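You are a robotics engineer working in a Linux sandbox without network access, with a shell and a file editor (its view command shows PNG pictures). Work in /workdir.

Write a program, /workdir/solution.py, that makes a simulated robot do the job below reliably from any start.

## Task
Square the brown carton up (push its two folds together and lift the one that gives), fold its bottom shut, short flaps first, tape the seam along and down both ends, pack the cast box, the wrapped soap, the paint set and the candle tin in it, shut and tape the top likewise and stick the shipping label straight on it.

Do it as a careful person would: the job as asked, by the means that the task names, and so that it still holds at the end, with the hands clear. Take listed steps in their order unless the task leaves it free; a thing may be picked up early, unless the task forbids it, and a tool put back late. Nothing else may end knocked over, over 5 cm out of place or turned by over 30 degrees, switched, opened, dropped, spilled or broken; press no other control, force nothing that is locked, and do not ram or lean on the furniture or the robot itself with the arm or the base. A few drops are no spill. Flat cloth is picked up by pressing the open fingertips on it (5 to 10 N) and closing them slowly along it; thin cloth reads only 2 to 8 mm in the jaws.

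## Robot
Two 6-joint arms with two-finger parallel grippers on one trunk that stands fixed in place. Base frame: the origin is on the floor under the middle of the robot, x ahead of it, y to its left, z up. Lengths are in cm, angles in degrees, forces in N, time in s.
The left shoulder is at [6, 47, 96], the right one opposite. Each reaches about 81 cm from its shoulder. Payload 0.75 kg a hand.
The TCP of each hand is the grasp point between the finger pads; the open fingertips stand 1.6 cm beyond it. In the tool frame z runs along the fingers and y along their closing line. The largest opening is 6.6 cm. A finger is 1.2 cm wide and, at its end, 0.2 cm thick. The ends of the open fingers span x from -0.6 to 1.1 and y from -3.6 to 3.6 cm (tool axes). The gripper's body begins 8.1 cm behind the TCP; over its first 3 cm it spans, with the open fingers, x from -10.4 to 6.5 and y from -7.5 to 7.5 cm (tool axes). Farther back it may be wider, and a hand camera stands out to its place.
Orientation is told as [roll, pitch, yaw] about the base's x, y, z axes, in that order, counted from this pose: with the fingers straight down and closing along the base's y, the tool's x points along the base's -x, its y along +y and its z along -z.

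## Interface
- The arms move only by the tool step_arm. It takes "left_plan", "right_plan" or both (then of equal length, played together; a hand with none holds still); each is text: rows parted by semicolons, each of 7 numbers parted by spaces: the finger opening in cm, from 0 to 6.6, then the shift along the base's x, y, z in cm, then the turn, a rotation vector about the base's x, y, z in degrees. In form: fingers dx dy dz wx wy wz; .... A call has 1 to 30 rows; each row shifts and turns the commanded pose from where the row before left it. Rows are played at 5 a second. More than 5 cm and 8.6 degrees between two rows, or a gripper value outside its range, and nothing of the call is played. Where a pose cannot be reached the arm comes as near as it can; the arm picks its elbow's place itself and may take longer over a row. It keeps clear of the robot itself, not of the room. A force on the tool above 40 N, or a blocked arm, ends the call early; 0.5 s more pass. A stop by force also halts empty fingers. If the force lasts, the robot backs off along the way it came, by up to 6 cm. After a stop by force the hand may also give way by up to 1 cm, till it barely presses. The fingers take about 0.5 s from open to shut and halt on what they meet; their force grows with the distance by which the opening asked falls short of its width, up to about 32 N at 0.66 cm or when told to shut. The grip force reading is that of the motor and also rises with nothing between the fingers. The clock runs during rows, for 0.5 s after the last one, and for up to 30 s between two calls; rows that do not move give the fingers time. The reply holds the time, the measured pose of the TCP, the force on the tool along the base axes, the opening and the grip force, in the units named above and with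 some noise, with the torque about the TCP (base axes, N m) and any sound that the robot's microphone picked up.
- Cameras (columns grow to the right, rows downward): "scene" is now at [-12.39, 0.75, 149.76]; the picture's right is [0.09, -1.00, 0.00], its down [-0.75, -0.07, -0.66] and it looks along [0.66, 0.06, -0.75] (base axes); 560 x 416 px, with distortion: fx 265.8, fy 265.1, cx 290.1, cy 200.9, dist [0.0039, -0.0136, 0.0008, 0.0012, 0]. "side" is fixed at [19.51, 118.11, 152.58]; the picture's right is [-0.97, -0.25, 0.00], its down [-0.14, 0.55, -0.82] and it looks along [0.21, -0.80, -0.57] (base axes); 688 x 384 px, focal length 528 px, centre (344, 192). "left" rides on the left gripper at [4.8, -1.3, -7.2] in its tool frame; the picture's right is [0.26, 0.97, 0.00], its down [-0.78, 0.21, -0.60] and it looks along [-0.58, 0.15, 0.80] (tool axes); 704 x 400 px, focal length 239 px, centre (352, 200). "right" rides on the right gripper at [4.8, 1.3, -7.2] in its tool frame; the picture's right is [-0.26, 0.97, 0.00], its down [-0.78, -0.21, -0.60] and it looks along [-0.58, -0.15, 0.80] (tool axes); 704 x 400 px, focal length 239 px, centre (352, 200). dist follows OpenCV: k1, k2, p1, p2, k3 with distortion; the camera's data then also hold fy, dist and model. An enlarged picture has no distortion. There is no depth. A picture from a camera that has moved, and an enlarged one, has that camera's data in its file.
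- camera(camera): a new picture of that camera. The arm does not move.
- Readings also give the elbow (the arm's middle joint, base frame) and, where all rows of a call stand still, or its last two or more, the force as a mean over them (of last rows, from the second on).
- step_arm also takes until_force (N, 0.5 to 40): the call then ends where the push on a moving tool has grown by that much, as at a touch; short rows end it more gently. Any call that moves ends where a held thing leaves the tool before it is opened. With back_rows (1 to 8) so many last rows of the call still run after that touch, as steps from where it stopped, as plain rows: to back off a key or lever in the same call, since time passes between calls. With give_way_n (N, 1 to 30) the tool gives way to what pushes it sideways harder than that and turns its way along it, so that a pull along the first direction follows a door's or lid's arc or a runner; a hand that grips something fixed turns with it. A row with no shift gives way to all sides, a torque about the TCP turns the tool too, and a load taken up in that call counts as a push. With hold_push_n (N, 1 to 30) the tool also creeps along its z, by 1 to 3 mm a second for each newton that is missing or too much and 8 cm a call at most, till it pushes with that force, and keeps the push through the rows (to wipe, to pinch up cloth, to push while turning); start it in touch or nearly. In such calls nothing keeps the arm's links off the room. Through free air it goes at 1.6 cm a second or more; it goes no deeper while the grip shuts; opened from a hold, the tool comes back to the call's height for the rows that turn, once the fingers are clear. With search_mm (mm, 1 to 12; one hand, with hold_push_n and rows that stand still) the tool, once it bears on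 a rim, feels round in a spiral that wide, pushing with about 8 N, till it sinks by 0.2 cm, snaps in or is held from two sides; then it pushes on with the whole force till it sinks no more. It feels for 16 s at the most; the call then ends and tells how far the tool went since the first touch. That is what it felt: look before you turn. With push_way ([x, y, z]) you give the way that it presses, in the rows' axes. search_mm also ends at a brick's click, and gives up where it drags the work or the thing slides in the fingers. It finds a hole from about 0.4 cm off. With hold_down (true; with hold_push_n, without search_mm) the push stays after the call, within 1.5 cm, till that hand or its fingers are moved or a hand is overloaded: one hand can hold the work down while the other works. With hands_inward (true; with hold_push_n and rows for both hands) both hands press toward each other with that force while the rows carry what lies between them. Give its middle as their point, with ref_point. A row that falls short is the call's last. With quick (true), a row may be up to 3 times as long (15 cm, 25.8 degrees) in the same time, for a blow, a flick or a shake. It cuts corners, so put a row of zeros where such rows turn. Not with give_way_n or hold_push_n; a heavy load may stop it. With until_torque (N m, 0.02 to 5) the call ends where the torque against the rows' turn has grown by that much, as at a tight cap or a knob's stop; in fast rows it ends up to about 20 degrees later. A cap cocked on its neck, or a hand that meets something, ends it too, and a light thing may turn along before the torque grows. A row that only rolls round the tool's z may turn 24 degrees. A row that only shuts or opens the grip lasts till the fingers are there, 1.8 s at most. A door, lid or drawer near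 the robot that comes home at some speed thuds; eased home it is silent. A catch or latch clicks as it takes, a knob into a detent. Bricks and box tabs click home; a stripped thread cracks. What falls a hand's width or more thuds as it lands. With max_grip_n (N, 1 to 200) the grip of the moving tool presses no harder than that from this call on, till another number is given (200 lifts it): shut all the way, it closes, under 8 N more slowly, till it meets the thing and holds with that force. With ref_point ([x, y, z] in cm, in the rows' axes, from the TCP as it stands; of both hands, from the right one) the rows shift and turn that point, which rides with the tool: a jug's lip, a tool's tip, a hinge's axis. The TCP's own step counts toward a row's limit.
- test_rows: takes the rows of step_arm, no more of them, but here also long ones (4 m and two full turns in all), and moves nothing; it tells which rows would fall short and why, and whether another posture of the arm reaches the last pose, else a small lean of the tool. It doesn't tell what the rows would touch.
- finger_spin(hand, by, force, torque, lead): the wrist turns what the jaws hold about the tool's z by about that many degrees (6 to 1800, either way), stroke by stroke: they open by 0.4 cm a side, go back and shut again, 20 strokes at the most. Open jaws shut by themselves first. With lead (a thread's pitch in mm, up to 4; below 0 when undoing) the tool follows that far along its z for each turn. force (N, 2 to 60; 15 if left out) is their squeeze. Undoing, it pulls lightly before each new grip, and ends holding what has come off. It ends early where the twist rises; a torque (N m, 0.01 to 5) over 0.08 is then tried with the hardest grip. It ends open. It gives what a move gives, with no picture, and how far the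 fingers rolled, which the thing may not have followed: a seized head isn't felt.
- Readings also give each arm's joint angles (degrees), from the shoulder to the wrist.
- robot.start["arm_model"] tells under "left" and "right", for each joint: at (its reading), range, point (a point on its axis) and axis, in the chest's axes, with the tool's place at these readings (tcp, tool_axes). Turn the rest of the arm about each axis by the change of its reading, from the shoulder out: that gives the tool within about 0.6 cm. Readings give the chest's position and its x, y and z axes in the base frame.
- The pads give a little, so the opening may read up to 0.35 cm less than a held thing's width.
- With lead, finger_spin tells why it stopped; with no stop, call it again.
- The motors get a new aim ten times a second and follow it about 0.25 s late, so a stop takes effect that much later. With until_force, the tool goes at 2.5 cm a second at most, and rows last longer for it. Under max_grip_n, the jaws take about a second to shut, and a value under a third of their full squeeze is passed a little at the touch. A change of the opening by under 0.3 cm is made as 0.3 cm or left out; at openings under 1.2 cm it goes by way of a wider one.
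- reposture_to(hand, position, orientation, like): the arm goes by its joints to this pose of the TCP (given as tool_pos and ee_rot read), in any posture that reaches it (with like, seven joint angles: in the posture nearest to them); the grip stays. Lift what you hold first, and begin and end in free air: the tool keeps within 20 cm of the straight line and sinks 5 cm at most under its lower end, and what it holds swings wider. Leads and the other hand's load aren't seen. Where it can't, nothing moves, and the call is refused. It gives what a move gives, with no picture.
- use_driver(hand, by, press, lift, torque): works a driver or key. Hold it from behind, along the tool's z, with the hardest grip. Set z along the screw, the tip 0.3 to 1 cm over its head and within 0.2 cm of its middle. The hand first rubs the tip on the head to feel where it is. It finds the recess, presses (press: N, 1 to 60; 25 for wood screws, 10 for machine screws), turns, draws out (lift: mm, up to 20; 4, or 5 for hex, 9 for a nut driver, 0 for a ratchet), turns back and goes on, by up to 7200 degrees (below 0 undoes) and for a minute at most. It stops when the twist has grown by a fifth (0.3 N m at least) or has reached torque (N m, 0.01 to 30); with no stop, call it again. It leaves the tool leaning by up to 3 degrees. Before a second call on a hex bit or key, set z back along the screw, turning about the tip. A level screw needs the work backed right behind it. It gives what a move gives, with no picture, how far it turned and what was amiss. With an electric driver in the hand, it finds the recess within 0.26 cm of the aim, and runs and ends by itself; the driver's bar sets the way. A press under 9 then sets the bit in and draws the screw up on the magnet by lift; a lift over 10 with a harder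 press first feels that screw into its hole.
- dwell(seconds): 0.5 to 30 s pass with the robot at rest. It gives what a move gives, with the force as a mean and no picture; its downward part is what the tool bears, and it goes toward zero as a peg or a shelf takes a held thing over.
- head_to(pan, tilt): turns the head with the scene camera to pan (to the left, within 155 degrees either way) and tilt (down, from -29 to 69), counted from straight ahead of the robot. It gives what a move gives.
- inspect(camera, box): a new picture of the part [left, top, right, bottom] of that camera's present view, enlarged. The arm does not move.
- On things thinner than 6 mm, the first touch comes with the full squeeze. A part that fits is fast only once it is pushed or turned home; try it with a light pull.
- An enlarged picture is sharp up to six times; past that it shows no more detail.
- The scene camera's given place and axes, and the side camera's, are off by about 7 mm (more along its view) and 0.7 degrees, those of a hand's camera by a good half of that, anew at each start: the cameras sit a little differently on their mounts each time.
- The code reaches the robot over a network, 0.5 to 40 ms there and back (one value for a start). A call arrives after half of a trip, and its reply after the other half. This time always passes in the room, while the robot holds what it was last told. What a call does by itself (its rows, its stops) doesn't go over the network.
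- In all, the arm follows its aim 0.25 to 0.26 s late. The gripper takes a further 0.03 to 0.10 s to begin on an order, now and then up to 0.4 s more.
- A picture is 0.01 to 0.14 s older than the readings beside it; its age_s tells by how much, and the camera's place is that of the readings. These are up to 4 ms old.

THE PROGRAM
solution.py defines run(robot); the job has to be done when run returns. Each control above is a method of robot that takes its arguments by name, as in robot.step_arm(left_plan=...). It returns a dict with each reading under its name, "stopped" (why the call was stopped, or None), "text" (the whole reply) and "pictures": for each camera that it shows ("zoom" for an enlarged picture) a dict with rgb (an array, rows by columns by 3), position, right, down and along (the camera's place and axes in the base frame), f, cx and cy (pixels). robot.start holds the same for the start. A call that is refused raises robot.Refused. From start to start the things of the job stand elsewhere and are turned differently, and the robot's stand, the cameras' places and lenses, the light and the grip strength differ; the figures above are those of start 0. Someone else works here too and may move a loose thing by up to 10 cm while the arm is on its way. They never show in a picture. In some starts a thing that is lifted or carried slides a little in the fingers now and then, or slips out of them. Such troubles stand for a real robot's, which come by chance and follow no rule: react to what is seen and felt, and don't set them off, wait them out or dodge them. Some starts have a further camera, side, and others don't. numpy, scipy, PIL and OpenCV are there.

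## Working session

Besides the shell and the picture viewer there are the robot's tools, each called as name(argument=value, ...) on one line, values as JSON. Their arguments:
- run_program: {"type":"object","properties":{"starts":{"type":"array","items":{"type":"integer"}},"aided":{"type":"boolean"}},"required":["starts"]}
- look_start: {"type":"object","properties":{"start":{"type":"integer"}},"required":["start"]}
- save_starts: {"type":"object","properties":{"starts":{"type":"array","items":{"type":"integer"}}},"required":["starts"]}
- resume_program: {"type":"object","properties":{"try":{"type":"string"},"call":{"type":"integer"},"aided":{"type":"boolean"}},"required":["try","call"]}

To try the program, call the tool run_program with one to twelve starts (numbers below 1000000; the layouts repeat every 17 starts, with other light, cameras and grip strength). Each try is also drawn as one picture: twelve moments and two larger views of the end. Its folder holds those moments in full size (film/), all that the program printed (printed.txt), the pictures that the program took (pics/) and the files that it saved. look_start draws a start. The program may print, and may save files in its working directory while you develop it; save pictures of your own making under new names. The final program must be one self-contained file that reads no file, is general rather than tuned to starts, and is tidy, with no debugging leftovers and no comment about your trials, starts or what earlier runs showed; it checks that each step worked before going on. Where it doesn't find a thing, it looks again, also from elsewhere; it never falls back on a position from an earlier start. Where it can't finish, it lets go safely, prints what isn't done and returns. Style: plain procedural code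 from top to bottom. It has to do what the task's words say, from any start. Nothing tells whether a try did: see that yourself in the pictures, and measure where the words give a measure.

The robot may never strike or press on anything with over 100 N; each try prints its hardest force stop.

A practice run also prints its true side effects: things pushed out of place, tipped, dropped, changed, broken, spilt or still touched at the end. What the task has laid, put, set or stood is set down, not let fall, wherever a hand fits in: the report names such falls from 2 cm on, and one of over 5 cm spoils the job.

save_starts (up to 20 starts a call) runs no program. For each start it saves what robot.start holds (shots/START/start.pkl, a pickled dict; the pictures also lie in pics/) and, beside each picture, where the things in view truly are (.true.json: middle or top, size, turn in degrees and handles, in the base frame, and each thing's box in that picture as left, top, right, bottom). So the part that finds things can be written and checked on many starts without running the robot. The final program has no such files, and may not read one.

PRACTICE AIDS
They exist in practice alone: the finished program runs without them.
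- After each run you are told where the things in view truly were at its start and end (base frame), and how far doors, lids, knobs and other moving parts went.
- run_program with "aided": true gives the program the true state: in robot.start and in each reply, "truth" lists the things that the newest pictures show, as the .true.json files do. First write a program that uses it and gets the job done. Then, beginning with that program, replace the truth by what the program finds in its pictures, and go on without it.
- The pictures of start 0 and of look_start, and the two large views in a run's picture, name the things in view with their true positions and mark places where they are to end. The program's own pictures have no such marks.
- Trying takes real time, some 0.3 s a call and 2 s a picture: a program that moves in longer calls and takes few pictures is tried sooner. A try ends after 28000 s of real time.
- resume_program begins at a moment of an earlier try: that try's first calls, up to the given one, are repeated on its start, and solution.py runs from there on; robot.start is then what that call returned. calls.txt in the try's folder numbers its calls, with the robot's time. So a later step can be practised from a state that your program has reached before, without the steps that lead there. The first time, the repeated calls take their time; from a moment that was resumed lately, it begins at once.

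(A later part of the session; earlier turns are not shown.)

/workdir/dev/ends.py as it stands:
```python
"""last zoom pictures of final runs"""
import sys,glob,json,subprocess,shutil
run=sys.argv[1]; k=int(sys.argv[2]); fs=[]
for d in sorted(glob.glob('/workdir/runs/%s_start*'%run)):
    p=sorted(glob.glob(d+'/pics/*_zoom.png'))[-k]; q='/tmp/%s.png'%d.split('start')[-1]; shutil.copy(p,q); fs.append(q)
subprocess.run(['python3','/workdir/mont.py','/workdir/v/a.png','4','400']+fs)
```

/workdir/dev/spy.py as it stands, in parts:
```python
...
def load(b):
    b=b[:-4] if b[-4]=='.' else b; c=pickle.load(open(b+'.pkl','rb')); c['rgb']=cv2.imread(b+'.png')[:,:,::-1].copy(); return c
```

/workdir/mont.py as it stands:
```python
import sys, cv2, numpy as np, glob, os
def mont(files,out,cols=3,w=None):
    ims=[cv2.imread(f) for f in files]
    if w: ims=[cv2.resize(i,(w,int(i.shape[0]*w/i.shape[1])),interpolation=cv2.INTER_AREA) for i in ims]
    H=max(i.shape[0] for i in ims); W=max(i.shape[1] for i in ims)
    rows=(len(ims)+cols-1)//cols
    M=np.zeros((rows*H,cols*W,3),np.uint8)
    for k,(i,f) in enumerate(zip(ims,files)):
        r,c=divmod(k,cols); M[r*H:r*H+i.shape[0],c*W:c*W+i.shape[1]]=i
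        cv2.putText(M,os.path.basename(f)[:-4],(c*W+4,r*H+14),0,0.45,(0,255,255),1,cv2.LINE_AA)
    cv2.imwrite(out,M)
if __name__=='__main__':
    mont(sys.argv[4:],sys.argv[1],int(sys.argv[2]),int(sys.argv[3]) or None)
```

run_program(starts=[436,437,438,439,440,441,442,443,444,445])

```text
start 436: the program ran to its end; ended at 947 s after 471 calls; force stops 0; side effects: none; picture: runs/111_start436/film.png
truly, at the start (base frame, cm): cast box middle [25.5, 25.1, 75.5], turned -113.0 degrees; brown carton inside top [32.5, 6.0, 81.8], turned -86.0 degrees; wrapped soap middle [35.7, 46.4, 75.3], turned -97.0 degrees; paint set middle [23.5, -31.2, 75.6], turned -77.0 degrees; candle tin middle [42.9, 34.3, 75.8], turned 36.0 degrees; shipping label middle [55.2, 29.6, 81.5], turned -72.0 degrees; label feeder middle [57.6, 30.4, 77.7], turned -72.0 degrees; brown carton back bottom flap middle [29.2, -9.3, 75.1], turned to 0.0 degrees (shut 90.0, open 0.0); brown carton front bottom flap middle [28.1, 5.6, 74.2], turned to 0.0 degrees (shut 90.0, open 0.0); brown carton back wall middle [37.8, -8.6, 75.1], turned to 178.0 degrees (shut 90.0, open 0.0); brown carton left bottom flap middle [28.2, 9.2, 74.8], turned to 0.0 degrees (shut 90.0, open 0.0); brown carton left wall middle [36.4, 9.8, 74.8], turned to 2.0 degrees (shut 90.0, open 0.0); brown carton back top flap middle [46.4, -8.0, 75.1], turned to 0.0 degrees (shut 90.0, open 0.0); brown carton front top flap middle [45.3, 7.0, 74.2], turned to 0.0 degrees (shut 90.0, open 0.0); brown carton left top flap middle [44.6, 10.5, 74.8], turned to 0.0 degrees (shut 90.0, open 0.0)
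truly, at the end (base frame, cm): brown carton middle [36.2, -8.1, 79.0], turned 166.0 degrees; cast box middle [40.1, -3.5, 76.1], turned -106.0 degrees; brown carton inside top [38.0, -0.6, 74.8], turned 166.0 degrees; wrapped soap middle [32.8, -2.2, 76.0], turned 78.0 degrees; paint set middle [39.2, -2.0, 79.4], turned 73.0 degrees; candle tin middle [36.7, 4.3, 76.4], turned -66.0 degrees; shipping label middle [38.0, 2.5, 84.0], turned -104.0 degrees; red tape gun middle [42.8, -39.3, 76.9], turned 23.0 degrees; candle jar middle [36.0, -80.5, 77.0], turned -90.0 degrees; candle jar middle [45.5, -80.5, 77.0], turned -90.0 degrees
truly, parts that move: brown carton back bottom flap turns from 90 (shut) to 0 (open) degrees: 0 at the start, 0 to 90.8 on the way, 90 at the end; brown carton front bottom flap turns from 90 (shut) to 0 (open) degrees: 0 at the start, 0 to 91.1 on the way, 90 at the end; brown carton back wall turns from 90 (shut) to 0 (open) degrees: 178 at the start, 45 to 178 on the way, 90.7 at the end; brown carton left bottom flap turns from 90 (shut) to 0 (open) degrees: 0 at the start, -1.5 to 167.3 on the way, 89.7 at the end; brown carton left wall turns from 90 (shut) to 0 (open) degrees: 2 at the start, 2 to 135 on the way, 89.3 at the end; brown carton back top flap turns from 90 (shut) to 0 (open) degrees: 0 at the start, -117.3 to 90.7 on the way, 90.5 at the end; brown carton front top flap turns from 90 (shut) to 0 (open) degrees: 0 at the start, -1 to 90.9 on the way, 90.5 at the end; brown carton left top flap turns from 90 (shut) to 0 (open) degrees: 0 at the start, -1.6 to 169.2 on the way, 98.6 at the end
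Finished.

start 437: the program ran to its end; ended at 906 s after 432 calls; force stops 1, the hardest at 40 N; side effects: none; picture: runs/111_start437/film.png
truly, at the start (base frame, cm): brown carton middle [35.4, -4.7, 74.2], turned -70.0 degrees; cast box middle [30.7, 17.3, 75.5], turned 102.0 degrees; brown carton inside top [31.4, -6.2, 81.8], turned -70.0 degrees; wrapped soap middle [39.7, 15.3, 75.3], turned -71.0 degrees; paint set middle [27.2, -38.6, 75.6], turned -92.0 degrees; candle tin middle [54.2, 14.5, 75.8], turned -126.0 degrees; shipping label middle [37.6, 32.4, 81.5], turned -91.0 degrees; brown carton back wall middle [40.5, -18.8, 75.1], turned to 178.0 degrees (shut 90.0, open 0.0); brown carton back bottom flap middle [32.4, -21.8, 75.1], turned to 0.0 degrees (shut 90.0, open 0.0); brown carton back top flap middle [48.6, -15.9, 75.1], turned to 0.0 degrees (shut 90.0, open 0.0); brown carton front bottom flap middle [27.3, -7.7, 74.2], turned to 0.0 degrees (shut 90.0, open 0.0); brown carton left wall middle [34.2, -1.4, 74.8], turned to 2.0 degrees (shut 90.0, open 0.0); brown carton left bottom flap middle [26.4, -4.3, 74.8], turned to 0.0 degrees (shut 90.0, open 0.0); brown carton front top flap middle [43.5, -1.8, 74.2], turned to 0.0 degrees (shut 90.0, open 0.0); brown carton left top flap middle [41.9, 1.4, 74.8], turned to 0.0 degrees (shut 90.0, open 0.0); label feeder middle [40.2, 32.3, 77.7], turned -91.0 degrees
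truly, at the end (base frame, cm): brown carton middle [36.7, -12.8, 79.0], turned 167.0 degrees; cast box middle [39.7, -7.8, 76.1], turned 78.0 degrees; brown carton inside top [38.3, -5.3, 74.8], turned 167.0 degrees; wrapped soap middle [33.1, -6.9, 76.0], turned -102.0 degrees; paint set middle [39.6, -6.9, 79.1], turned -104.0 degrees; candle tin middle [36.7, -0.6, 76.4], turned 129.0 degrees; shipping label middle [39.6, -2.3, 84.0], turned -103.0 degrees; label feeder middle [40.3, 32.3, 77.7], turned -91.0 degrees; red tape gun middle [49.4, -48.5, 76.9], turned 19.0 degrees
truly, parts that move: brown carton back wall turns from 90 (shut) to 0 (open) degrees: 178 at the start, 45 to 178 on the way, 90.5 at the end; brown carton back bottom flap turns from 90 (shut) to 0 (open) degrees: 0 at the start, 0 to 91 on the way, 90 at the end; brown carton back top flap turns from 90 (shut) to 0 (open) degrees: 0 at the start, -120.8 to 90.8 on the way, 90.5 at the end; brown carton front bottom flap turns from 90 (shut) to 0 (open) degrees: 0 at the start, 0 to 91.4 on the way, 90 at the end; brown carton left wall turns from 90 (shut) to 0 (open) degrees: 2 at the start, 2 to 135 on the way, 89.5 at the end; brown carton left bottom flap turns from 90 (shut) to 0 (open) degrees: 0 at the start, -1.6 to 170.3 on the way, 89.7 at the end; brown carton front top flap turns from 90 (shut) to 0 (open) degrees: 0 at the start, -1.3 to 90.9 on the way, 90.6 at the end; brown carton left top flap turns from 90 (shut) to 0 (open) degrees: 0 at the start, -1.5 to 169.5 on the way, 99.3 at the end
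Finished.

start 438: the program ran to its end; ended at 877 s after 447 calls; force stops 0; side effects: none; picture: runs/111_start438/film.png
truly, at the start (base frame, cm): brown carton middle [35.5, -2.5, 74.2], turned -90.0 degrees; cast box middle [29.9, 22.9, 75.5], turned 5.0 degrees; brown carton inside top [31.3, -2.5, 81.8], turned -90.0 degrees; wrapped soap middle [34.5, 34.6, 75.3], turned -89.0 degrees; paint set middle [24.5, -37.0, 75.6], turned -88.0 degrees; candle tin middle [45.2, 33.5, 75.8], turned -12.0 degrees; shipping label middle [47.5, 23.0, 81.5], turned -90.0 degrees; label feeder middle [50.1, 23.0, 77.7], turned -90.0 degrees; brown carton back bottom flap middle [26.9, -17.5, 75.1], turned to 0.0 degrees (shut 90.0, open 0.0); brown carton front bottom flap middle [26.9, -2.5, 74.2], turned to 0.0 degrees (shut 90.0, open 0.0); brown carton left bottom flap middle [27.3, 1.0, 74.8], turned to 0.0 degrees (shut 90.0, open 0.0); brown carton back wall middle [35.5, -17.5, 75.1], turned to 178.0 degrees (shut 90.0, open 0.0); brown carton left wall middle [35.5, 1.0, 74.8], turned to 2.0 degrees (shut 90.0, open 0.0); brown carton back top flap middle [44.1, -17.5, 75.1], turned to 0.0 degrees (shut 90.0, open 0.0); brown carton left top flap middle [43.7, 1.0, 74.8], turned to 0.0 degrees (shut 90.0, open 0.0); brown carton front top flap middle [44.1, -2.5, 74.2], turned to 0.0 degrees (shut 90.0, open 0.0)
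truly, at the end (base frame, cm): brown carton middle [37.6, -10.6, 79.0], turned 168.0 degrees; cast box middle [41.1, -5.6, 76.1], turned 85.0 degrees; brown carton inside top [39.2, -3.1, 74.8], turned 168.0 degrees; wrapped soap middle [34.0, -4.9, 76.0], turned -104.0 degrees; paint set middle [40.6, -4.8, 79.2], turned 73.0 degrees; candle tin middle [38.0, 1.5, 77.4], turned 180.0 degrees; shipping label middle [39.7, 0.2, 84.0], turned -103.0 degrees; red tape gun middle [42.8, -44.9, 76.9], turned 34.0 degrees
truly, parts that move: brown carton back bottom flap turns from 90 (shut) to 0 (open) degrees: 0 at the start, 0 to 90.7 on the way, 90 at the end; brown carton front bottom flap turns from 90 (shut) to 0 (open) degrees: 0 at the start, 0 to 90.8 on the way, 90 at the end; brown carton left bottom flap turns from 90 (shut) to 0 (open) degrees: 0 at the start, -1.7 to 167.7 on the way, 89.7 at the end; brown carton back wall turns from 90 (shut) to 0 (open) degrees: 178 at the start, 45 to 178 on the way, 91 at the end; brown carton left wall turns from 90 (shut) to 0 (open) degrees: 2 at the start, 2 to 135 on the way, 89 at the end; brown carton back top flap turns from 90 (shut) to 0 (open) degrees: 0 at the start, -113.3 to 90.6 on the way, 90.2 at the end; brown carton left top flap turns from 90 (shut) to 0 (open) degrees: 0 at the start, 0 to 167.4 on the way, 98 at the end; brown carton front top flap turns from 90 (shut) to 0 (open) degrees: 0 at the start, -1.7 to 90.7 on the way, 90.4 at the end
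Finished.

start 439: the program ran to its end; ended at 875 s after 435 calls; force stops 0; side effects: none; picture: runs/111_start439/film.png
truly, at the start (base frame, cm): brown carton middle [31.1, 1.4, 74.2], turned -89.0 degrees; cast box middle [39.6, 28.5, 75.5], turned 8.0 degrees; brown carton inside top [26.9, 1.4, 81.8], turned -89.0 degrees; wrapped soap middle [36.6, 18.1, 75.3], turned -6.0 degrees; paint set middle [22.7, -34.1, 75.6], turned -77.0 degrees; candle tin middle [26.5, 24.0, 75.8], turned -77.0 degrees; shipping label middle [52.4, 29.4, 81.5], turned -103.0 degrees; brown carton back wall middle [31.2, -13.6, 75.1], turned to 178.0 degrees (shut 90.0, open 0.0); brown carton back top flap middle [39.9, -13.5, 75.1], turned to 0.0 degrees (shut 90.0, open 0.0); brown carton front top flap middle [39.7, 1.5, 74.2], turned to 0.0 degrees (shut 90.0, open 0.0); brown carton left wall middle [31.0, 4.9, 74.8], turned to 2.0 degrees (shut 90.0, open 0.0); brown carton left top flap middle [39.3, 5.0, 74.8], turned to 0.0 degrees (shut 90.0, open 0.0); brown carton right wall middle [31.3, -17.1, 74.4], turned to 2.0 degrees (shut 90.0, open 0.0); brown carton right top flap middle [39.5, -17.0, 74.4], turned to -0.0 degrees (shut 90.0, open 0.0); brown carton back bottom flap middle [22.6, -13.7, 75.1], turned to 0.0 degrees (shut 90.0, open 0.0); brown carton front bottom flap middle [22.4, 1.3, 74.2], turned to 0.0 degrees (shut 90.0, open 0.0)
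truly, at the end (base frame, cm): brown carton middle [36.9, -11.4, 79.0], turned 169.0 degrees; cast box middle [39.9, -5.7, 76.1], turned -101.0 degrees; brown carton inside top [38.4, -3.8, 74.8], turned 169.0 degrees; wrapped soap middle [33.3, -5.0, 76.0], turned -100.0 degrees; paint set middle [39.1, -5.4, 79.1], turned 78.0 degrees; candle tin middle [36.6, 1.4, 76.4], turned 126.0 degrees; shipping label middle [39.3, -0.6, 84.0], turned -101.0 degrees; red tape gun middle [44.2, -42.7, 76.9], turned 28.0 degrees; candle jar middle [36.0, -85.5, 77.0], turned -90.0 degrees
truly, parts that move: brown carton back wall turns from 90 (shut) to 0 (open) degrees: 178 at the start, 45 to 178 on the way, 91.6 at the end; brown carton back top flap turns from 90 (shut) to 0 (open) degrees: 0 at the start, -119.2 to 90.5 on the way, 90.4 at the end; brown carton front top flap turns from 90 (shut) to 0 (open) degrees: 0 at the start, -1.5 to 90.7 on the way, 90.4 at the end; brown carton left wall turns from 90 (shut) to 0 (open) degrees: 2 at the start, 2 to 135 on the way, 88.4 at the end; brown carton left top flap turns from 90 (shut) to 0 (open) degrees: 0 at the start, -1.4 to 171.1 on the way, 99.1 at the end; brown carton right wall turns from 90 (shut) to 0 (open) degrees: 2 at the start, 2 to 135 on the way, 88.4 at the end; brown carton right top flap turns from 90 (shut) to 0 (open) degrees: -0 at the start, -0.9 to 142.5 on the way, 91.3 at the end; brown carton back bottom flap turns from 90 (shut) to 0 (open) degrees: 0 at the start, 0 to 90.6 on the way, 90 at the end
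Finished.

start 440: the program ran to its end; ended at 1183 s after 579 calls; force stops 0; side effects: none; picture: runs/111_start440/film.png
truly, at the start (base frame, cm): brown carton middle [35.5, -12.5, 74.2], turned -90.0 degrees; cast box middle [25.5, 7.5, 75.5], turned -88.0 degrees; brown carton inside top [31.3, -12.5, 81.8], turned -90.0 degrees; wrapped soap middle [37.5, 7.0, 75.3], turned 151.0 degrees; paint set middle [24.5, -47.0, 75.6], turned -88.0 degrees; candle tin middle [36.1, 21.9, 75.8], turned 41.0 degrees; shipping label middle [47.5, 13.0, 81.5], turned -90.0 degrees; label feeder middle [50.1, 13.0, 77.7], turned -90.0 degrees; brown carton left wall middle [35.5, -9.0, 74.8], turned to 2.0 degrees (shut 90.0, open 0.0); brown carton left bottom flap middle [27.3, -9.0, 74.8], turned to 0.0 degrees (shut 90.0, open 0.0); brown carton left top flap middle [43.7, -9.0, 74.8], turned to 0.0 degrees (shut 90.0, open 0.0); brown carton front bottom flap middle [26.9, -12.5, 74.2], turned to 0.0 degrees (shut 90.0, open 0.0); brown carton front top flap middle [44.1, -12.5, 74.2], turned to 0.0 degrees (shut 90.0, open 0.0); brown carton back top flap middle [44.1, -27.5, 75.1], turned to 0.0 degrees (shut 90.0, open 0.0); brown carton right top flap middle [43.7, -31.0, 74.4], turned to -0.0 degrees (shut 90.0, open 0.0); brown carton back wall middle [35.5, -27.5, 75.1], turned to 178.0 degrees (shut 90.0, open 0.0)
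truly, at the end (base frame, cm): brown carton middle [36.2, -16.7, 79.0], turned 168.0 degrees; cast box middle [39.8, -11.3, 76.1], turned -104.0 degrees; brown carton inside top [37.7, -9.2, 74.8], turned 168.0 degrees; wrapped soap middle [32.5, -10.3, 76.0], turned 78.0 degrees; paint set middle [38.6, -10.4, 79.4], turned 73.0 degrees; candle tin middle [35.9, -4.1, 76.4], turned -86.0 degrees; shipping label middle [37.3, -5.7, 84.0], turned -102.0 degrees; red tape gun middle [42.7, -55.5, 76.9], turned 37.0 degrees
truly, parts that move: brown carton left wall turns from 90 (shut) to 0 (open) degrees: 2 at the start, 2 to 135 on the way, 87.4 at the end; brown carton left bottom flap turns from 90 (shut) to 0 (open) degrees: 0 at the start, -0.5 to 168.4 on the way, 89.7 at the end; brown carton left top flap turns from 90 (shut) to 0 (open) degrees: 0 at the start, -1.5 to 170.8 on the way, 99.7 at the end; brown carton front bottom flap turns from 90 (shut) to 0 (open) degrees: 0 at the start, 0 to 90.6 on the way, 90 at the end; brown carton front top flap turns from 90 (shut) to 0 (open) degrees: 0 at the start, -1 to 90.6 on the way, 90 at the end; brown carton back top flap turns from 90 (shut) to 0 (open) degrees: 0 at the start, -124.1 to 90.4 on the way, 90.3 at the end; brown carton right top flap turns from 90 (shut) to 0 (open) degrees: -0 at the start, -1.5 to 142.5 on the way, 90 at the end; brown carton back wall turns from 90 (shut) to 0 (open) degrees: 178 at the start, 45 to 178 on the way, 92.6 at the end
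Finished.

start 441: the program ran to its end; ended at 867 s after 414 calls; force stops 0; side effects: none; picture: runs/111_start441/film.png
truly, at the start (base frame, cm): brown carton middle [35.8, 2.5, 74.2], turned -64.0 degrees; cast box middle [29.8, 22.7, 75.5], turned 0.0 degrees; brown carton inside top [32.1, 0.6, 81.8], turned -64.0 degrees; wrapped soap middle [40.3, 26.5, 75.3], turned -84.0 degrees; paint set middle [26.2, -32.1, 75.6], turned -53.0 degrees; candle tin middle [39.8, 48.3, 75.8], turned -37.0 degrees; shipping label middle [51.2, 25.9, 81.5], turned -107.0 degrees; brown carton back bottom flap middle [34.8, -14.8, 75.1], turned to 0.0 degrees (shut 90.0, open 0.0); brown carton back wall middle [42.5, -11.0, 75.1], turned to 178.0 degrees (shut 90.0, open 0.0); brown carton front bottom flap middle [28.1, -1.4, 74.2], turned to 0.0 degrees (shut 90.0, open 0.0); brown carton left bottom flap middle [26.9, 1.9, 74.8], turned to 0.0 degrees (shut 90.0, open 0.0); brown carton left wall middle [34.3, 5.6, 74.8], turned to 2.0 degrees (shut 90.0, open 0.0); brown carton back top flap middle [50.2, -7.1, 75.1], turned to 0.0 degrees (shut 90.0, open 0.0); label feeder middle [53.7, 25.1, 77.7], turned -107.0 degrees; brown carton front top flap middle [43.6, 6.3, 74.2], turned to 0.0 degrees (shut 90.0, open 0.0); brown carton left top flap middle [41.7, 9.3, 74.8], turned to 0.0 degrees (shut 90.0, open 0.0)
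truly, at the end (base frame, cm): brown carton middle [37.6, -8.9, 79.0], turned 167.0 degrees; cast box middle [41.4, -4.2, 76.1], turned 77.0 degrees; brown carton inside top [39.3, -1.4, 74.8], turned 167.0 degrees; wrapped soap middle [34.3, -3.0, 76.0], turned -105.0 degrees; paint set middle [40.3, -3.0, 79.1], turned 76.0 degrees; candle tin middle [37.8, 3.7, 76.4], turned -170.0 degrees; shipping label middle [40.1, 1.9, 84.0], turned -103.0 degrees; candle jar middle [36.0, -80.5, 77.0], turned -90.0 degrees; candle jar middle [45.5, -80.5, 77.0], turned -90.0 degrees; red tape gun middle [48.8, -36.3, 76.9], turned 28.0 degrees
truly, parts that move: brown carton back bottom flap turns from 90 (shut) to 0 (open) degrees: 0 at the start, 0 to 90.8 on the way, 90 at the end; brown carton back wall turns from 90 (shut) to 0 (open) degrees: 178 at the start, 45 to 178 on the way, 90.8 at the end; brown carton front bottom flap turns from 90 (shut) to 0 (open) degrees: 0 at the start, 0 to 91.1 on the way, 90 at the end; brown carton left bottom flap turns from 90 (shut) to 0 (open) degrees: 0 at the start, -2.4 to 167.3 on the way, 89.7 at the end; brown carton left wall turns from 90 (shut) to 0 (open) degrees: 2 at the start, 2 to 135 on the way, 89.2 at the end; brown carton back top flap turns from 90 (shut) to 0 (open) degrees: 0 at the start, -115.4 to 90.7 on the way, 90.5 at the end; brown carton front top flap turns from 90 (shut) to 0 (open) degrees: 0 at the start, -1 to 90.8 on the way, 90.5 at the end; brown carton left top flap turns from 90 (shut) to 0 (open) degrees: 0 at the start, -1.5 to 169.5 on the way, 99.3 at the end
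Finished.

start 442: the program ran to its end; ended at 1256 s after 591 calls; force stops 5, the hardest at 40 N; side effects: none; picture: runs/111_start442/film.png
truly, at the start (base frame, cm): brown carton middle [42.9, 10.0, 74.2], turned -78.0 degrees; cast box middle [39.6, 32.8, 75.5], turned -108.0 degrees; brown carton inside top [38.8, 9.1, 81.8], turned -78.0 degrees; wrapped soap middle [47.6, 32.6, 75.3], turned -90.0 degrees; paint set middle [39.3, -26.5, 75.6], turned -86.0 degrees; candle tin middle [38.5, 43.7, 75.8], turned -109.0 degrees; shipping label middle [62.8, 43.6, 81.5], turned -102.0 degrees; brown carton back bottom flap middle [37.5, -6.5, 75.1], turned to 0.0 degrees (shut 90.0, open 0.0); brown carton front bottom flap middle [34.4, 8.2, 74.2], turned to 0.0 degrees (shut 90.0, open 0.0); brown carton left bottom flap middle [34.1, 11.7, 74.8], turned to 0.0 degrees (shut 90.0, open 0.0); brown carton right bottom flap middle [38.6, -9.8, 74.4], turned to -0.0 degrees (shut 90.0, open 0.0); brown carton back wall middle [45.9, -4.7, 75.1], turned to 178.0 degrees (shut 90.0, open 0.0); brown carton left wall middle [42.2, 13.4, 74.8], turned to 2.0 degrees (shut 90.0, open 0.0); brown carton right wall middle [46.7, -8.2, 74.4], turned to 2.0 degrees (shut 90.0, open 0.0); brown carton back top flap middle [54.4, -3.0, 75.1], turned to 0.0 degrees (shut 90.0, open 0.0); brown carton front top flap middle [51.3, 11.7, 74.2], turned to 0.0 degrees (shut 90.0, open 0.0)
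truly, at the end (base frame, cm): brown carton middle [41.4, -14.5, 79.0], turned 168.0 degrees; cast box middle [44.5, -9.5, 76.1], turned 80.0 degrees; brown carton inside top [42.9, -7.0, 74.8], turned 168.0 degrees; wrapped soap middle [37.7, -8.8, 76.0], turned 78.0 degrees; paint set middle [43.8, -9.0, 79.1], turned 77.0 degrees; candle tin middle [41.4, -2.1, 76.4], turned 123.0 degrees; shipping label middle [44.5, -3.6, 84.0], turned -102.0 degrees; candle jar middle [51.0, -75.5, 77.0], turned -90.0 degrees
truly, parts that move: brown carton back bottom flap turns from 90 (shut) to 0 (open) degrees: 0 at the start, -0.6 to 91 on the way, 90 at the end; brown carton front bottom flap turns from 90 (shut) to 0 (open) degrees: 0 at the start, -1.4 to 91.1 on the way, 90 at the end; brown carton left bottom flap turns from 90 (shut) to 0 (open) degrees: 0 at the start, -0.6 to 169.4 on the way, 89.7 at the end; brown carton right bottom flap turns from 90 (shut) to 0 (open) degrees: -0 at the start, -2.4 to 169.2 on the way, 89.7 at the end; brown carton back wall turns from 90 (shut) to 0 (open) degrees: 178 at the start, 45 to 178 on the way, 90.8 at the end; brown carton left wall turns from 90 (shut) to 0 (open) degrees: 2 at the start, 2 to 135 on the way, 89.2 at the end; brown carton right wall turns from 90 (shut) to 0 (open) degrees: 2 at the start, 2 to 135 on the way, 89.2 at the end; brown carton back top flap turns from 90 (shut) to 0 (open) degrees: 0 at the start, -116.1 to 90.6 on the way, 90.3 at the end
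Finished, but the bottom tape may have gaps.

start 443: the program ran to its end; ended at 898 s after 475 calls; force stops 1, the hardest at 40 N; side effects: none; picture: runs/111_start443/film.png
truly, at the start (base frame, cm): brown carton middle [32.7, -12.4, 74.2], turned -61.0 degrees; cast box middle [27.0, 10.8, 75.5], turned -88.0 degrees; brown carton inside top [29.1, -14.4, 81.8], turned -61.0 degrees; wrapped soap middle [37.3, 16.9, 75.3], turned 11.0 degrees; paint set middle [26.4, -44.4, 75.6], turned -85.0 degrees; candle tin middle [26.5, 32.8, 75.8], turned 105.0 degrees; shipping label middle [53.3, 16.7, 81.5], turned -76.0 degrees; brown carton back wall middle [40.0, -25.5, 75.1], turned to 178.0 degrees (shut 90.0, open 0.0); brown carton back bottom flap middle [32.5, -29.7, 75.1], turned to 0.0 degrees (shut 90.0, open 0.0); brown carton back top flap middle [47.6, -21.3, 75.1], turned to 0.0 degrees (shut 90.0, open 0.0); brown carton front bottom flap middle [25.2, -16.6, 74.2], turned to 0.0 degrees (shut 90.0, open 0.0); brown carton left wall middle [31.0, -9.3, 74.8], turned to 2.0 degrees (shut 90.0, open 0.0); brown carton front top flap middle [40.3, -8.2, 74.2], turned to 0.0 degrees (shut 90.0, open 0.0); brown carton left bottom flap middle [23.8, -13.3, 74.8], turned to 0.0 degrees (shut 90.0, open 0.0); brown carton left top flap middle [38.2, -5.3, 74.8], turned to 0.0 degrees (shut 90.0, open 0.0); label feeder middle [55.8, 17.3, 77.7], turned -76.0 degrees
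truly, at the end (base frame, cm): brown carton middle [38.7, -18.2, 79.0], turned 170.0 degrees; cast box middle [42.4, -12.7, 76.1], turned -100.0 degrees; brown carton inside top [40.1, -10.7, 74.8], turned 170.0 degrees; wrapped soap middle [35.4, -12.9, 76.0], turned -99.0 degrees; paint set middle [41.2, -12.2, 79.1], turned -103.0 degrees; candle tin middle [38.3, -5.8, 76.5], turned -56.0 degrees; shipping label middle [40.4, -7.4, 84.0], turned -100.0 degrees; red tape gun middle [47.6, -49.2, 76.9], turned 16.0 degrees
truly, parts that move: brown carton back wall turns from 90 (shut) to 0 (open) degrees: 178 at the start, 45 to 178 on the way, 90.5 at the end; brown carton back bottom flap turns from 90 (shut) to 0 (open) degrees: 0 at the start, 0 to 90.9 on the way, 90 at the end; brown carton back top flap turns from 90 (shut) to 0 (open) degrees: 0 at the start, -119.6 to 90.7 on the way, 90 at the end; brown carton front bottom flap turns from 90 (shut) to 0 (open) degrees: 0 at the start, 0 to 90.9 on the way, 90 at the end; brown carton left wall turns from 90 (shut) to 0 (open) degrees: 2 at the start, 2 to 135 on the way, 89.5 at the end; brown carton front top flap turns from 90 (shut) to 0 (open) degrees: 0 at the start, -0.8 to 90.8 on the way, 90.2 at the end; brown carton left bottom flap turns from 90 (shut) to 0 (open) degrees: 0 at the start, -0.8 to 172 on the way, 89.7 at the end; brown carton left top flap turns from 90 (shut) to 0 (open) degrees: 0 at the start, -1.5 to 167.7 on the way, 97.9 at the end
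Finished.

start 444: the program ran to its end; ended at 876 s after 441 calls; force stops 1, the hardest at 66 N; side effects: none; picture: runs/111_start444/film.png
truly, at the start (base frame, cm): brown carton middle [36.4, 4.0, 74.2], turned -102.0 degrees; cast box middle [34.3, 25.6, 75.5], turned 50.0 degrees; brown carton inside top [32.3, 4.8, 81.8], turned -102.0 degrees; wrapped soap middle [29.3, 37.9, 75.3], turned -9.0 degrees; paint set middle [22.9, -32.3, 75.6], turned -76.0 degrees; candle tin middle [47.3, 42.6, 75.8], turned 169.0 degrees; shipping label middle [51.3, 21.5, 81.5], turned -95.0 degrees; brown carton back wall middle [33.2, -10.7, 75.1], turned to 178.0 degrees (shut 90.0, open 0.0); brown carton back top flap middle [41.7, -12.5, 75.1], turned to 0.0 degrees (shut 90.0, open 0.0); brown carton left wall middle [37.2, 7.4, 74.8], turned to 2.0 degrees (shut 90.0, open 0.0); brown carton back bottom flap middle [24.8, -8.9, 75.1], turned to 0.0 degrees (shut 90.0, open 0.0); brown carton front top flap middle [44.8, 2.1, 74.2], turned to 0.0 degrees (shut 90.0, open 0.0); brown carton front bottom flap middle [28.0, 5.8, 74.2], turned to 0.0 degrees (shut 90.0, open 0.0); brown carton left top flap middle [45.2, 5.6, 74.8], turned to 0.0 degrees (shut 90.0, open 0.0); brown carton left bottom flap middle [29.1, 9.1, 74.8], turned to 0.0 degrees (shut 90.0, open 0.0); label feeder middle [53.9, 21.3, 77.7], turned -95.0 degrees
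truly, at the end (base frame, cm): brown carton middle [35.8, -8.4, 79.0], turned 164.0 degrees; cast box middle [39.6, -3.8, 76.1], turned -105.0 degrees; brown carton inside top [37.9, -1.0, 74.8], turned 164.0 degrees; wrapped soap middle [32.5, -1.8, 76.0], turned 75.0 degrees; paint set middle [38.6, -2.4, 79.1], turned -106.0 degrees; candle tin middle [36.2, 4.3, 76.5], turned 34.0 degrees; shipping label middle [38.2, 1.5, 84.0], turned -107.0 degrees; red tape gun middle [42.2, -40.0, 76.9], turned 40.0 degrees; candle jar middle [36.0, -85.5, 77.0], turned -90.0 degrees
truly, parts that move: brown carton back wall turns from 90 (shut) to 0 (open) degrees: 178 at the start, 45 to 178 on the way, 92.6 at the end; brown carton back top flap turns from 90 (shut) to 0 (open) degrees: 0 at the start, -121.4 to 90.4 on the way, 90.3 at the end; brown carton left wall turns from 90 (shut) to 0 (open) degrees: 2 at the start, 2 to 135 on the way, 87.4 at the end; brown carton back bottom flap turns from 90 (shut) to 0 (open) degrees: 0 at the start, -1.5 to 90.6 on the way, 90 at the end; brown carton front top flap turns from 90 (shut) to 0 (open) degrees: 0 at the start, -1 to 90.6 on the way, 90.4 at the end; brown carton front bottom flap turns from 90 (shut) to 0 (open) degrees: 0 at the start, 0 to 90.7 on the way, 90 at the end; brown carton left top flap turns from 90 (shut) to 0 (open) degrees: 0 at the start, -1.4 to 171.4 on the way, 100 at the end; brown carton left bottom flap turns from 90 (shut) to 0 (open) degrees: 0 at the start, -1.4 to 169.2 on the way, 89.7 at the end
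Finished.

start 445: the program ran to its end; ended at 966 s after 482 calls; force stops 0; side effects: none; picture: runs/111_start445/film.png
truly, at the start (base frame, cm): brown carton middle [39.5, -15.3, 74.2], turned -64.0 degrees; cast box middle [30.8, 26.5, 75.5], turned 46.0 degrees; brown carton inside top [35.7, -17.2, 81.8], turned -64.0 degrees; wrapped soap middle [28.6, 10.8, 75.3], turned -73.0 degrees; paint set middle [23.4, -33.4, 75.6], turned -103.0 degrees; candle tin middle [41.3, 27.5, 75.8], turned -148.0 degrees; shipping label middle [40.7, 11.0, 81.5], turned -126.0 degrees; label feeder middle [42.8, 9.5, 77.7], turned -126.0 degrees; brown carton back wall middle [46.0, -28.8, 75.1], turned to 178.0 degrees (shut 90.0, open 0.0); brown carton back bottom flap middle [38.2, -32.6, 75.1], turned to 0.0 degrees (shut 90.0, open 0.0); brown carton back top flap middle [53.7, -25.1, 75.1], turned to 0.0 degrees (shut 90.0, open 0.0); brown carton front bottom flap middle [31.7, -19.1, 74.2], turned to 0.0 degrees (shut 90.0, open 0.0); brown carton left bottom flap middle [30.5, -15.7, 74.8], turned to 0.0 degrees (shut 90.0, open 0.0); brown carton left wall middle [37.9, -12.2, 74.8], turned to 2.0 degrees (shut 90.0, open 0.0); brown carton front top flap middle [47.2, -11.6, 74.2], turned to 0.0 degrees (shut 90.0, open 0.0); red tape gun middle [45.0, -54.9, 76.9], turned 34.0 degrees
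truly, at the end (base frame, cm): brown carton middle [37.0, -17.2, 79.0], turned 166.0 degrees; cast box middle [40.6, -11.8, 76.1], turned 76.0 degrees; brown carton inside top [38.9, -9.7, 74.8], turned 166.0 degrees; wrapped soap middle [34.0, -11.7, 76.0], turned -100.0 degrees; paint set middle [40.1, -11.7, 79.1], turned -103.0 degrees; candle tin middle [37.1, -5.0, 76.5], turned 107.0 degrees; shipping label middle [39.9, -6.2, 84.0], turned -104.0 degrees; red tape gun middle [44.1, -55.1, 76.9], turned 37.0 degrees
truly, parts that move: brown carton back wall turns from 90 (shut) to 0 (open) degrees: 178 at the start, 45 to 178 on the way, 90.4 at the end; brown carton back bottom flap turns from 90 (shut) to 0 (open) degrees: 0 at the start, 0 to 91.1 on the way, 90 at the end; brown carton back top flap turns from 90 (shut) to 0 (open) degrees: 0 at the start, -116.8 to 90.8 on the way, 90.3 at the end; brown carton front bottom flap turns from 90 (shut) to 0 (open) degrees: 0 at the start, 0 to 91.4 on the way, 90 at the end; brown carton left bottom flap turns from 90 (shut) to 0 (open) degrees: 0 at the start, -0.9 to 168.9 on the way, 89.7 at the end; brown carton left wall turns from 90 (shut) to 0 (open) degrees: 2 at the start, 2 to 135 on the way, 89.6 at the end; brown carton front top flap turns from 90 (shut) to 0 (open) degrees: 0 at the start, -0.8 to 90.9 on the way, 90.3 at the end; brown carton left top flap turns from 90 (shut) to 0 (open) degrees: 0 at the start, 0 to 170.2 on the way, 99.7 at the end
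Finished.
```

```bash
cd /workdir && ls -d runs/111* | wc -l; python3 dev/ends.py 111 1 && cp v/a.png v/tops111.png; python3 dev/tapes.py 111 && cp v/a.png v/bots111.png
```

```text
10
```

View /workdir/v/tops111.png

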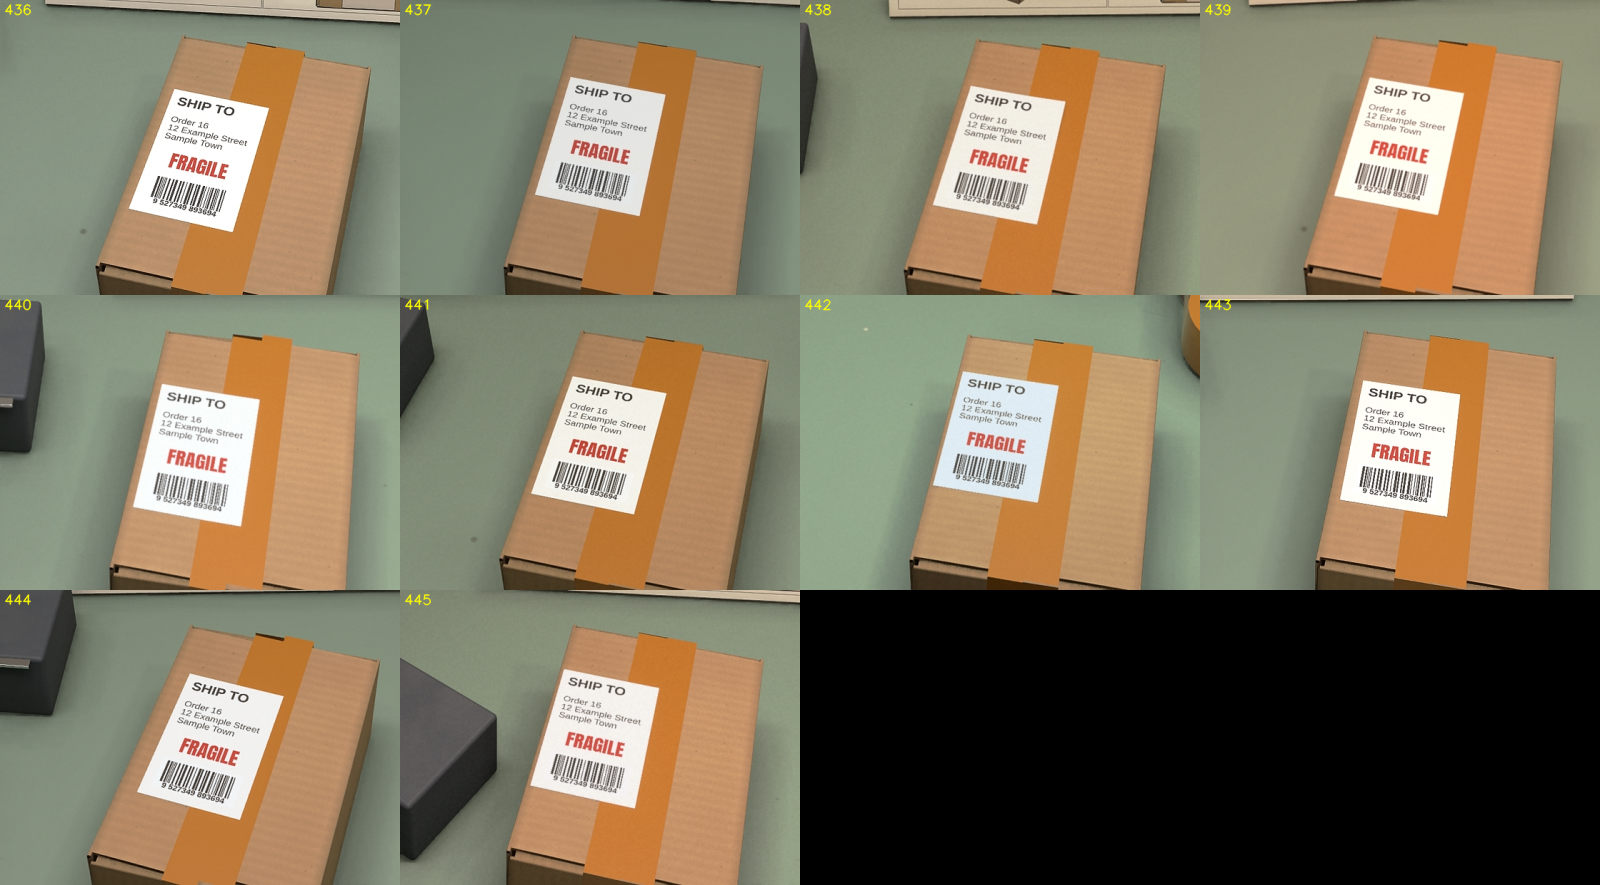

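View /workdir/v/bots111.png

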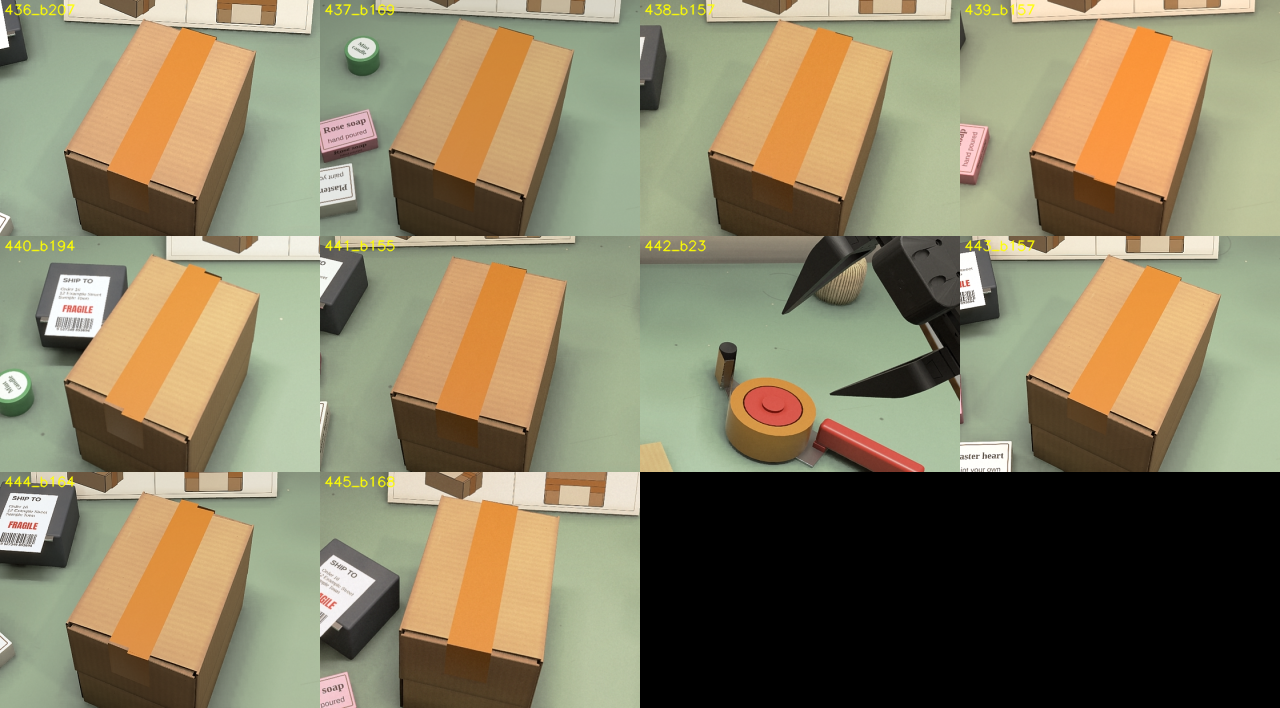

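```bash
cd /workdir && cmp solution.py dev/final_111.py && echo same
```

```text
same
```

```bash
cd /workdir && timeout 25 python3 - <<'E'
import cv2,glob,json,numpy as np
def g(f):
    im=cv2.imread(f); im=(255*(im/255.)**0.6).astype(np.uint8); im=cv2.resize(im,(520,390)); cv2.putText(im,f[14:17]+' '+f[-12:-9],(4,20),0,0.7,(0,255,255),2); return im
ref=json.load(open('runs/111_start443/pics/157_zoom.json'))
fs=[f for f in sorted(glob.glob('runs/111_start442/pics/*_zoom.png')) if 150<int(f[-12:-9])<420]
def sc(f):
    h=cv2.cvtColor(cv2.resize(cv2.imread(f),(160,120)),cv2.COLOR_BGR2HSV); return ((h[...,0]<22)&(h[...,0]>8)&(h[...,1]>80)&(h[...,2]>140)).mean()-3*(h[...,2]<45).mean()
best=sorted(sorted(fs,key=sc)[-5:])
t=[g('runs/111_start443/pics/157_zoom.png')]+[g(f) for f in best]
cv2.imwrite('v/a.png',np.vstack([np.hstack(t[:3]),np.hstack(t[3:6])]))
E
```

```text
Traceback (most recent call last):
  File "<stdin>", line 4, in <module>
FileNotFoundError: [Errno 2] No such file or directory: 'runs/111_start443/pics/157_zoom.json'
```

View /workdir/v/a.png

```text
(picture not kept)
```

```bash
cd /workdir && timeout 25 python3 - <<'E'
import cv2,glob,numpy as np
def fit(im,t):
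    im=cv2.resize((255*(im/255.)**0.6).astype(np.uint8),(520,390)); cv2.putText(im,t,(4,20),0,0.7,(0,255,255),2); return im
b=cv2.imread('v/bots111.png'); t=[fit(b[350:470,1000:1160],'443 near end')]
fs=[f for f in sorted(glob.glob('runs/111_start442/pics/*_zoom.png')) if 130<int(f[-12:-9])<400]
def sc(f):
    h=cv2.cvtColor(cv2.resize(cv2.imread(f),(160,120)),cv2.COLOR_BGR2HSV); return ((h[...,0]<22)&(h[...,0]>8)&(h[...,1]>80)&(h[...,2]>140)).mean()-3*(h[...,2]<30).mean()
t+=[fit(cv2.imread(f),'442 '+f[-12:-9]) for f in sorted(sorted(fs,key=sc)[-5:])]
cv2.imwrite('v/b.png',np.vstack([np.hstack(t[:3]),np.hstack(t[3:6])]))
E
```

```text
(no output)
```

View /workdir/v/b.png

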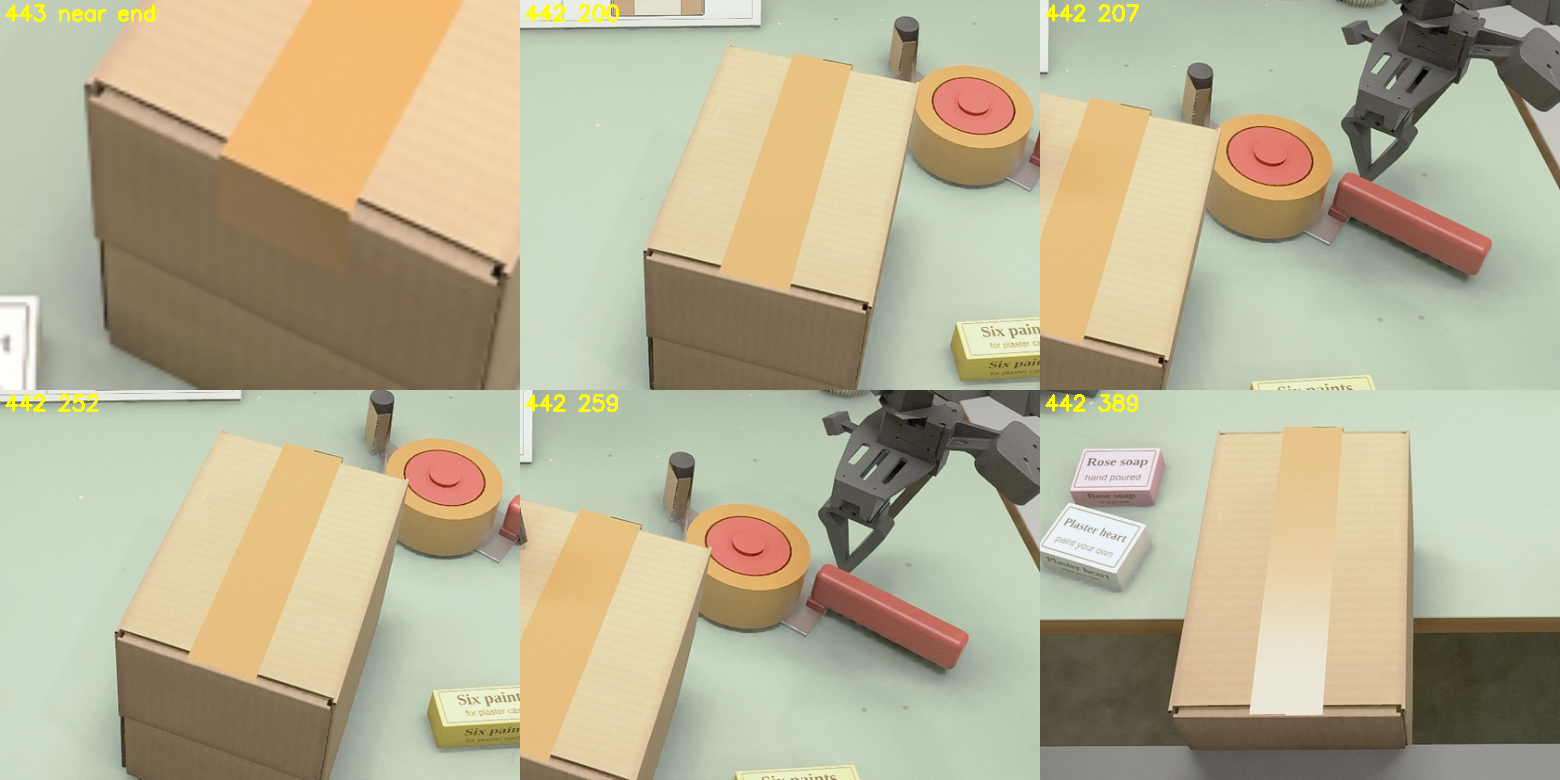

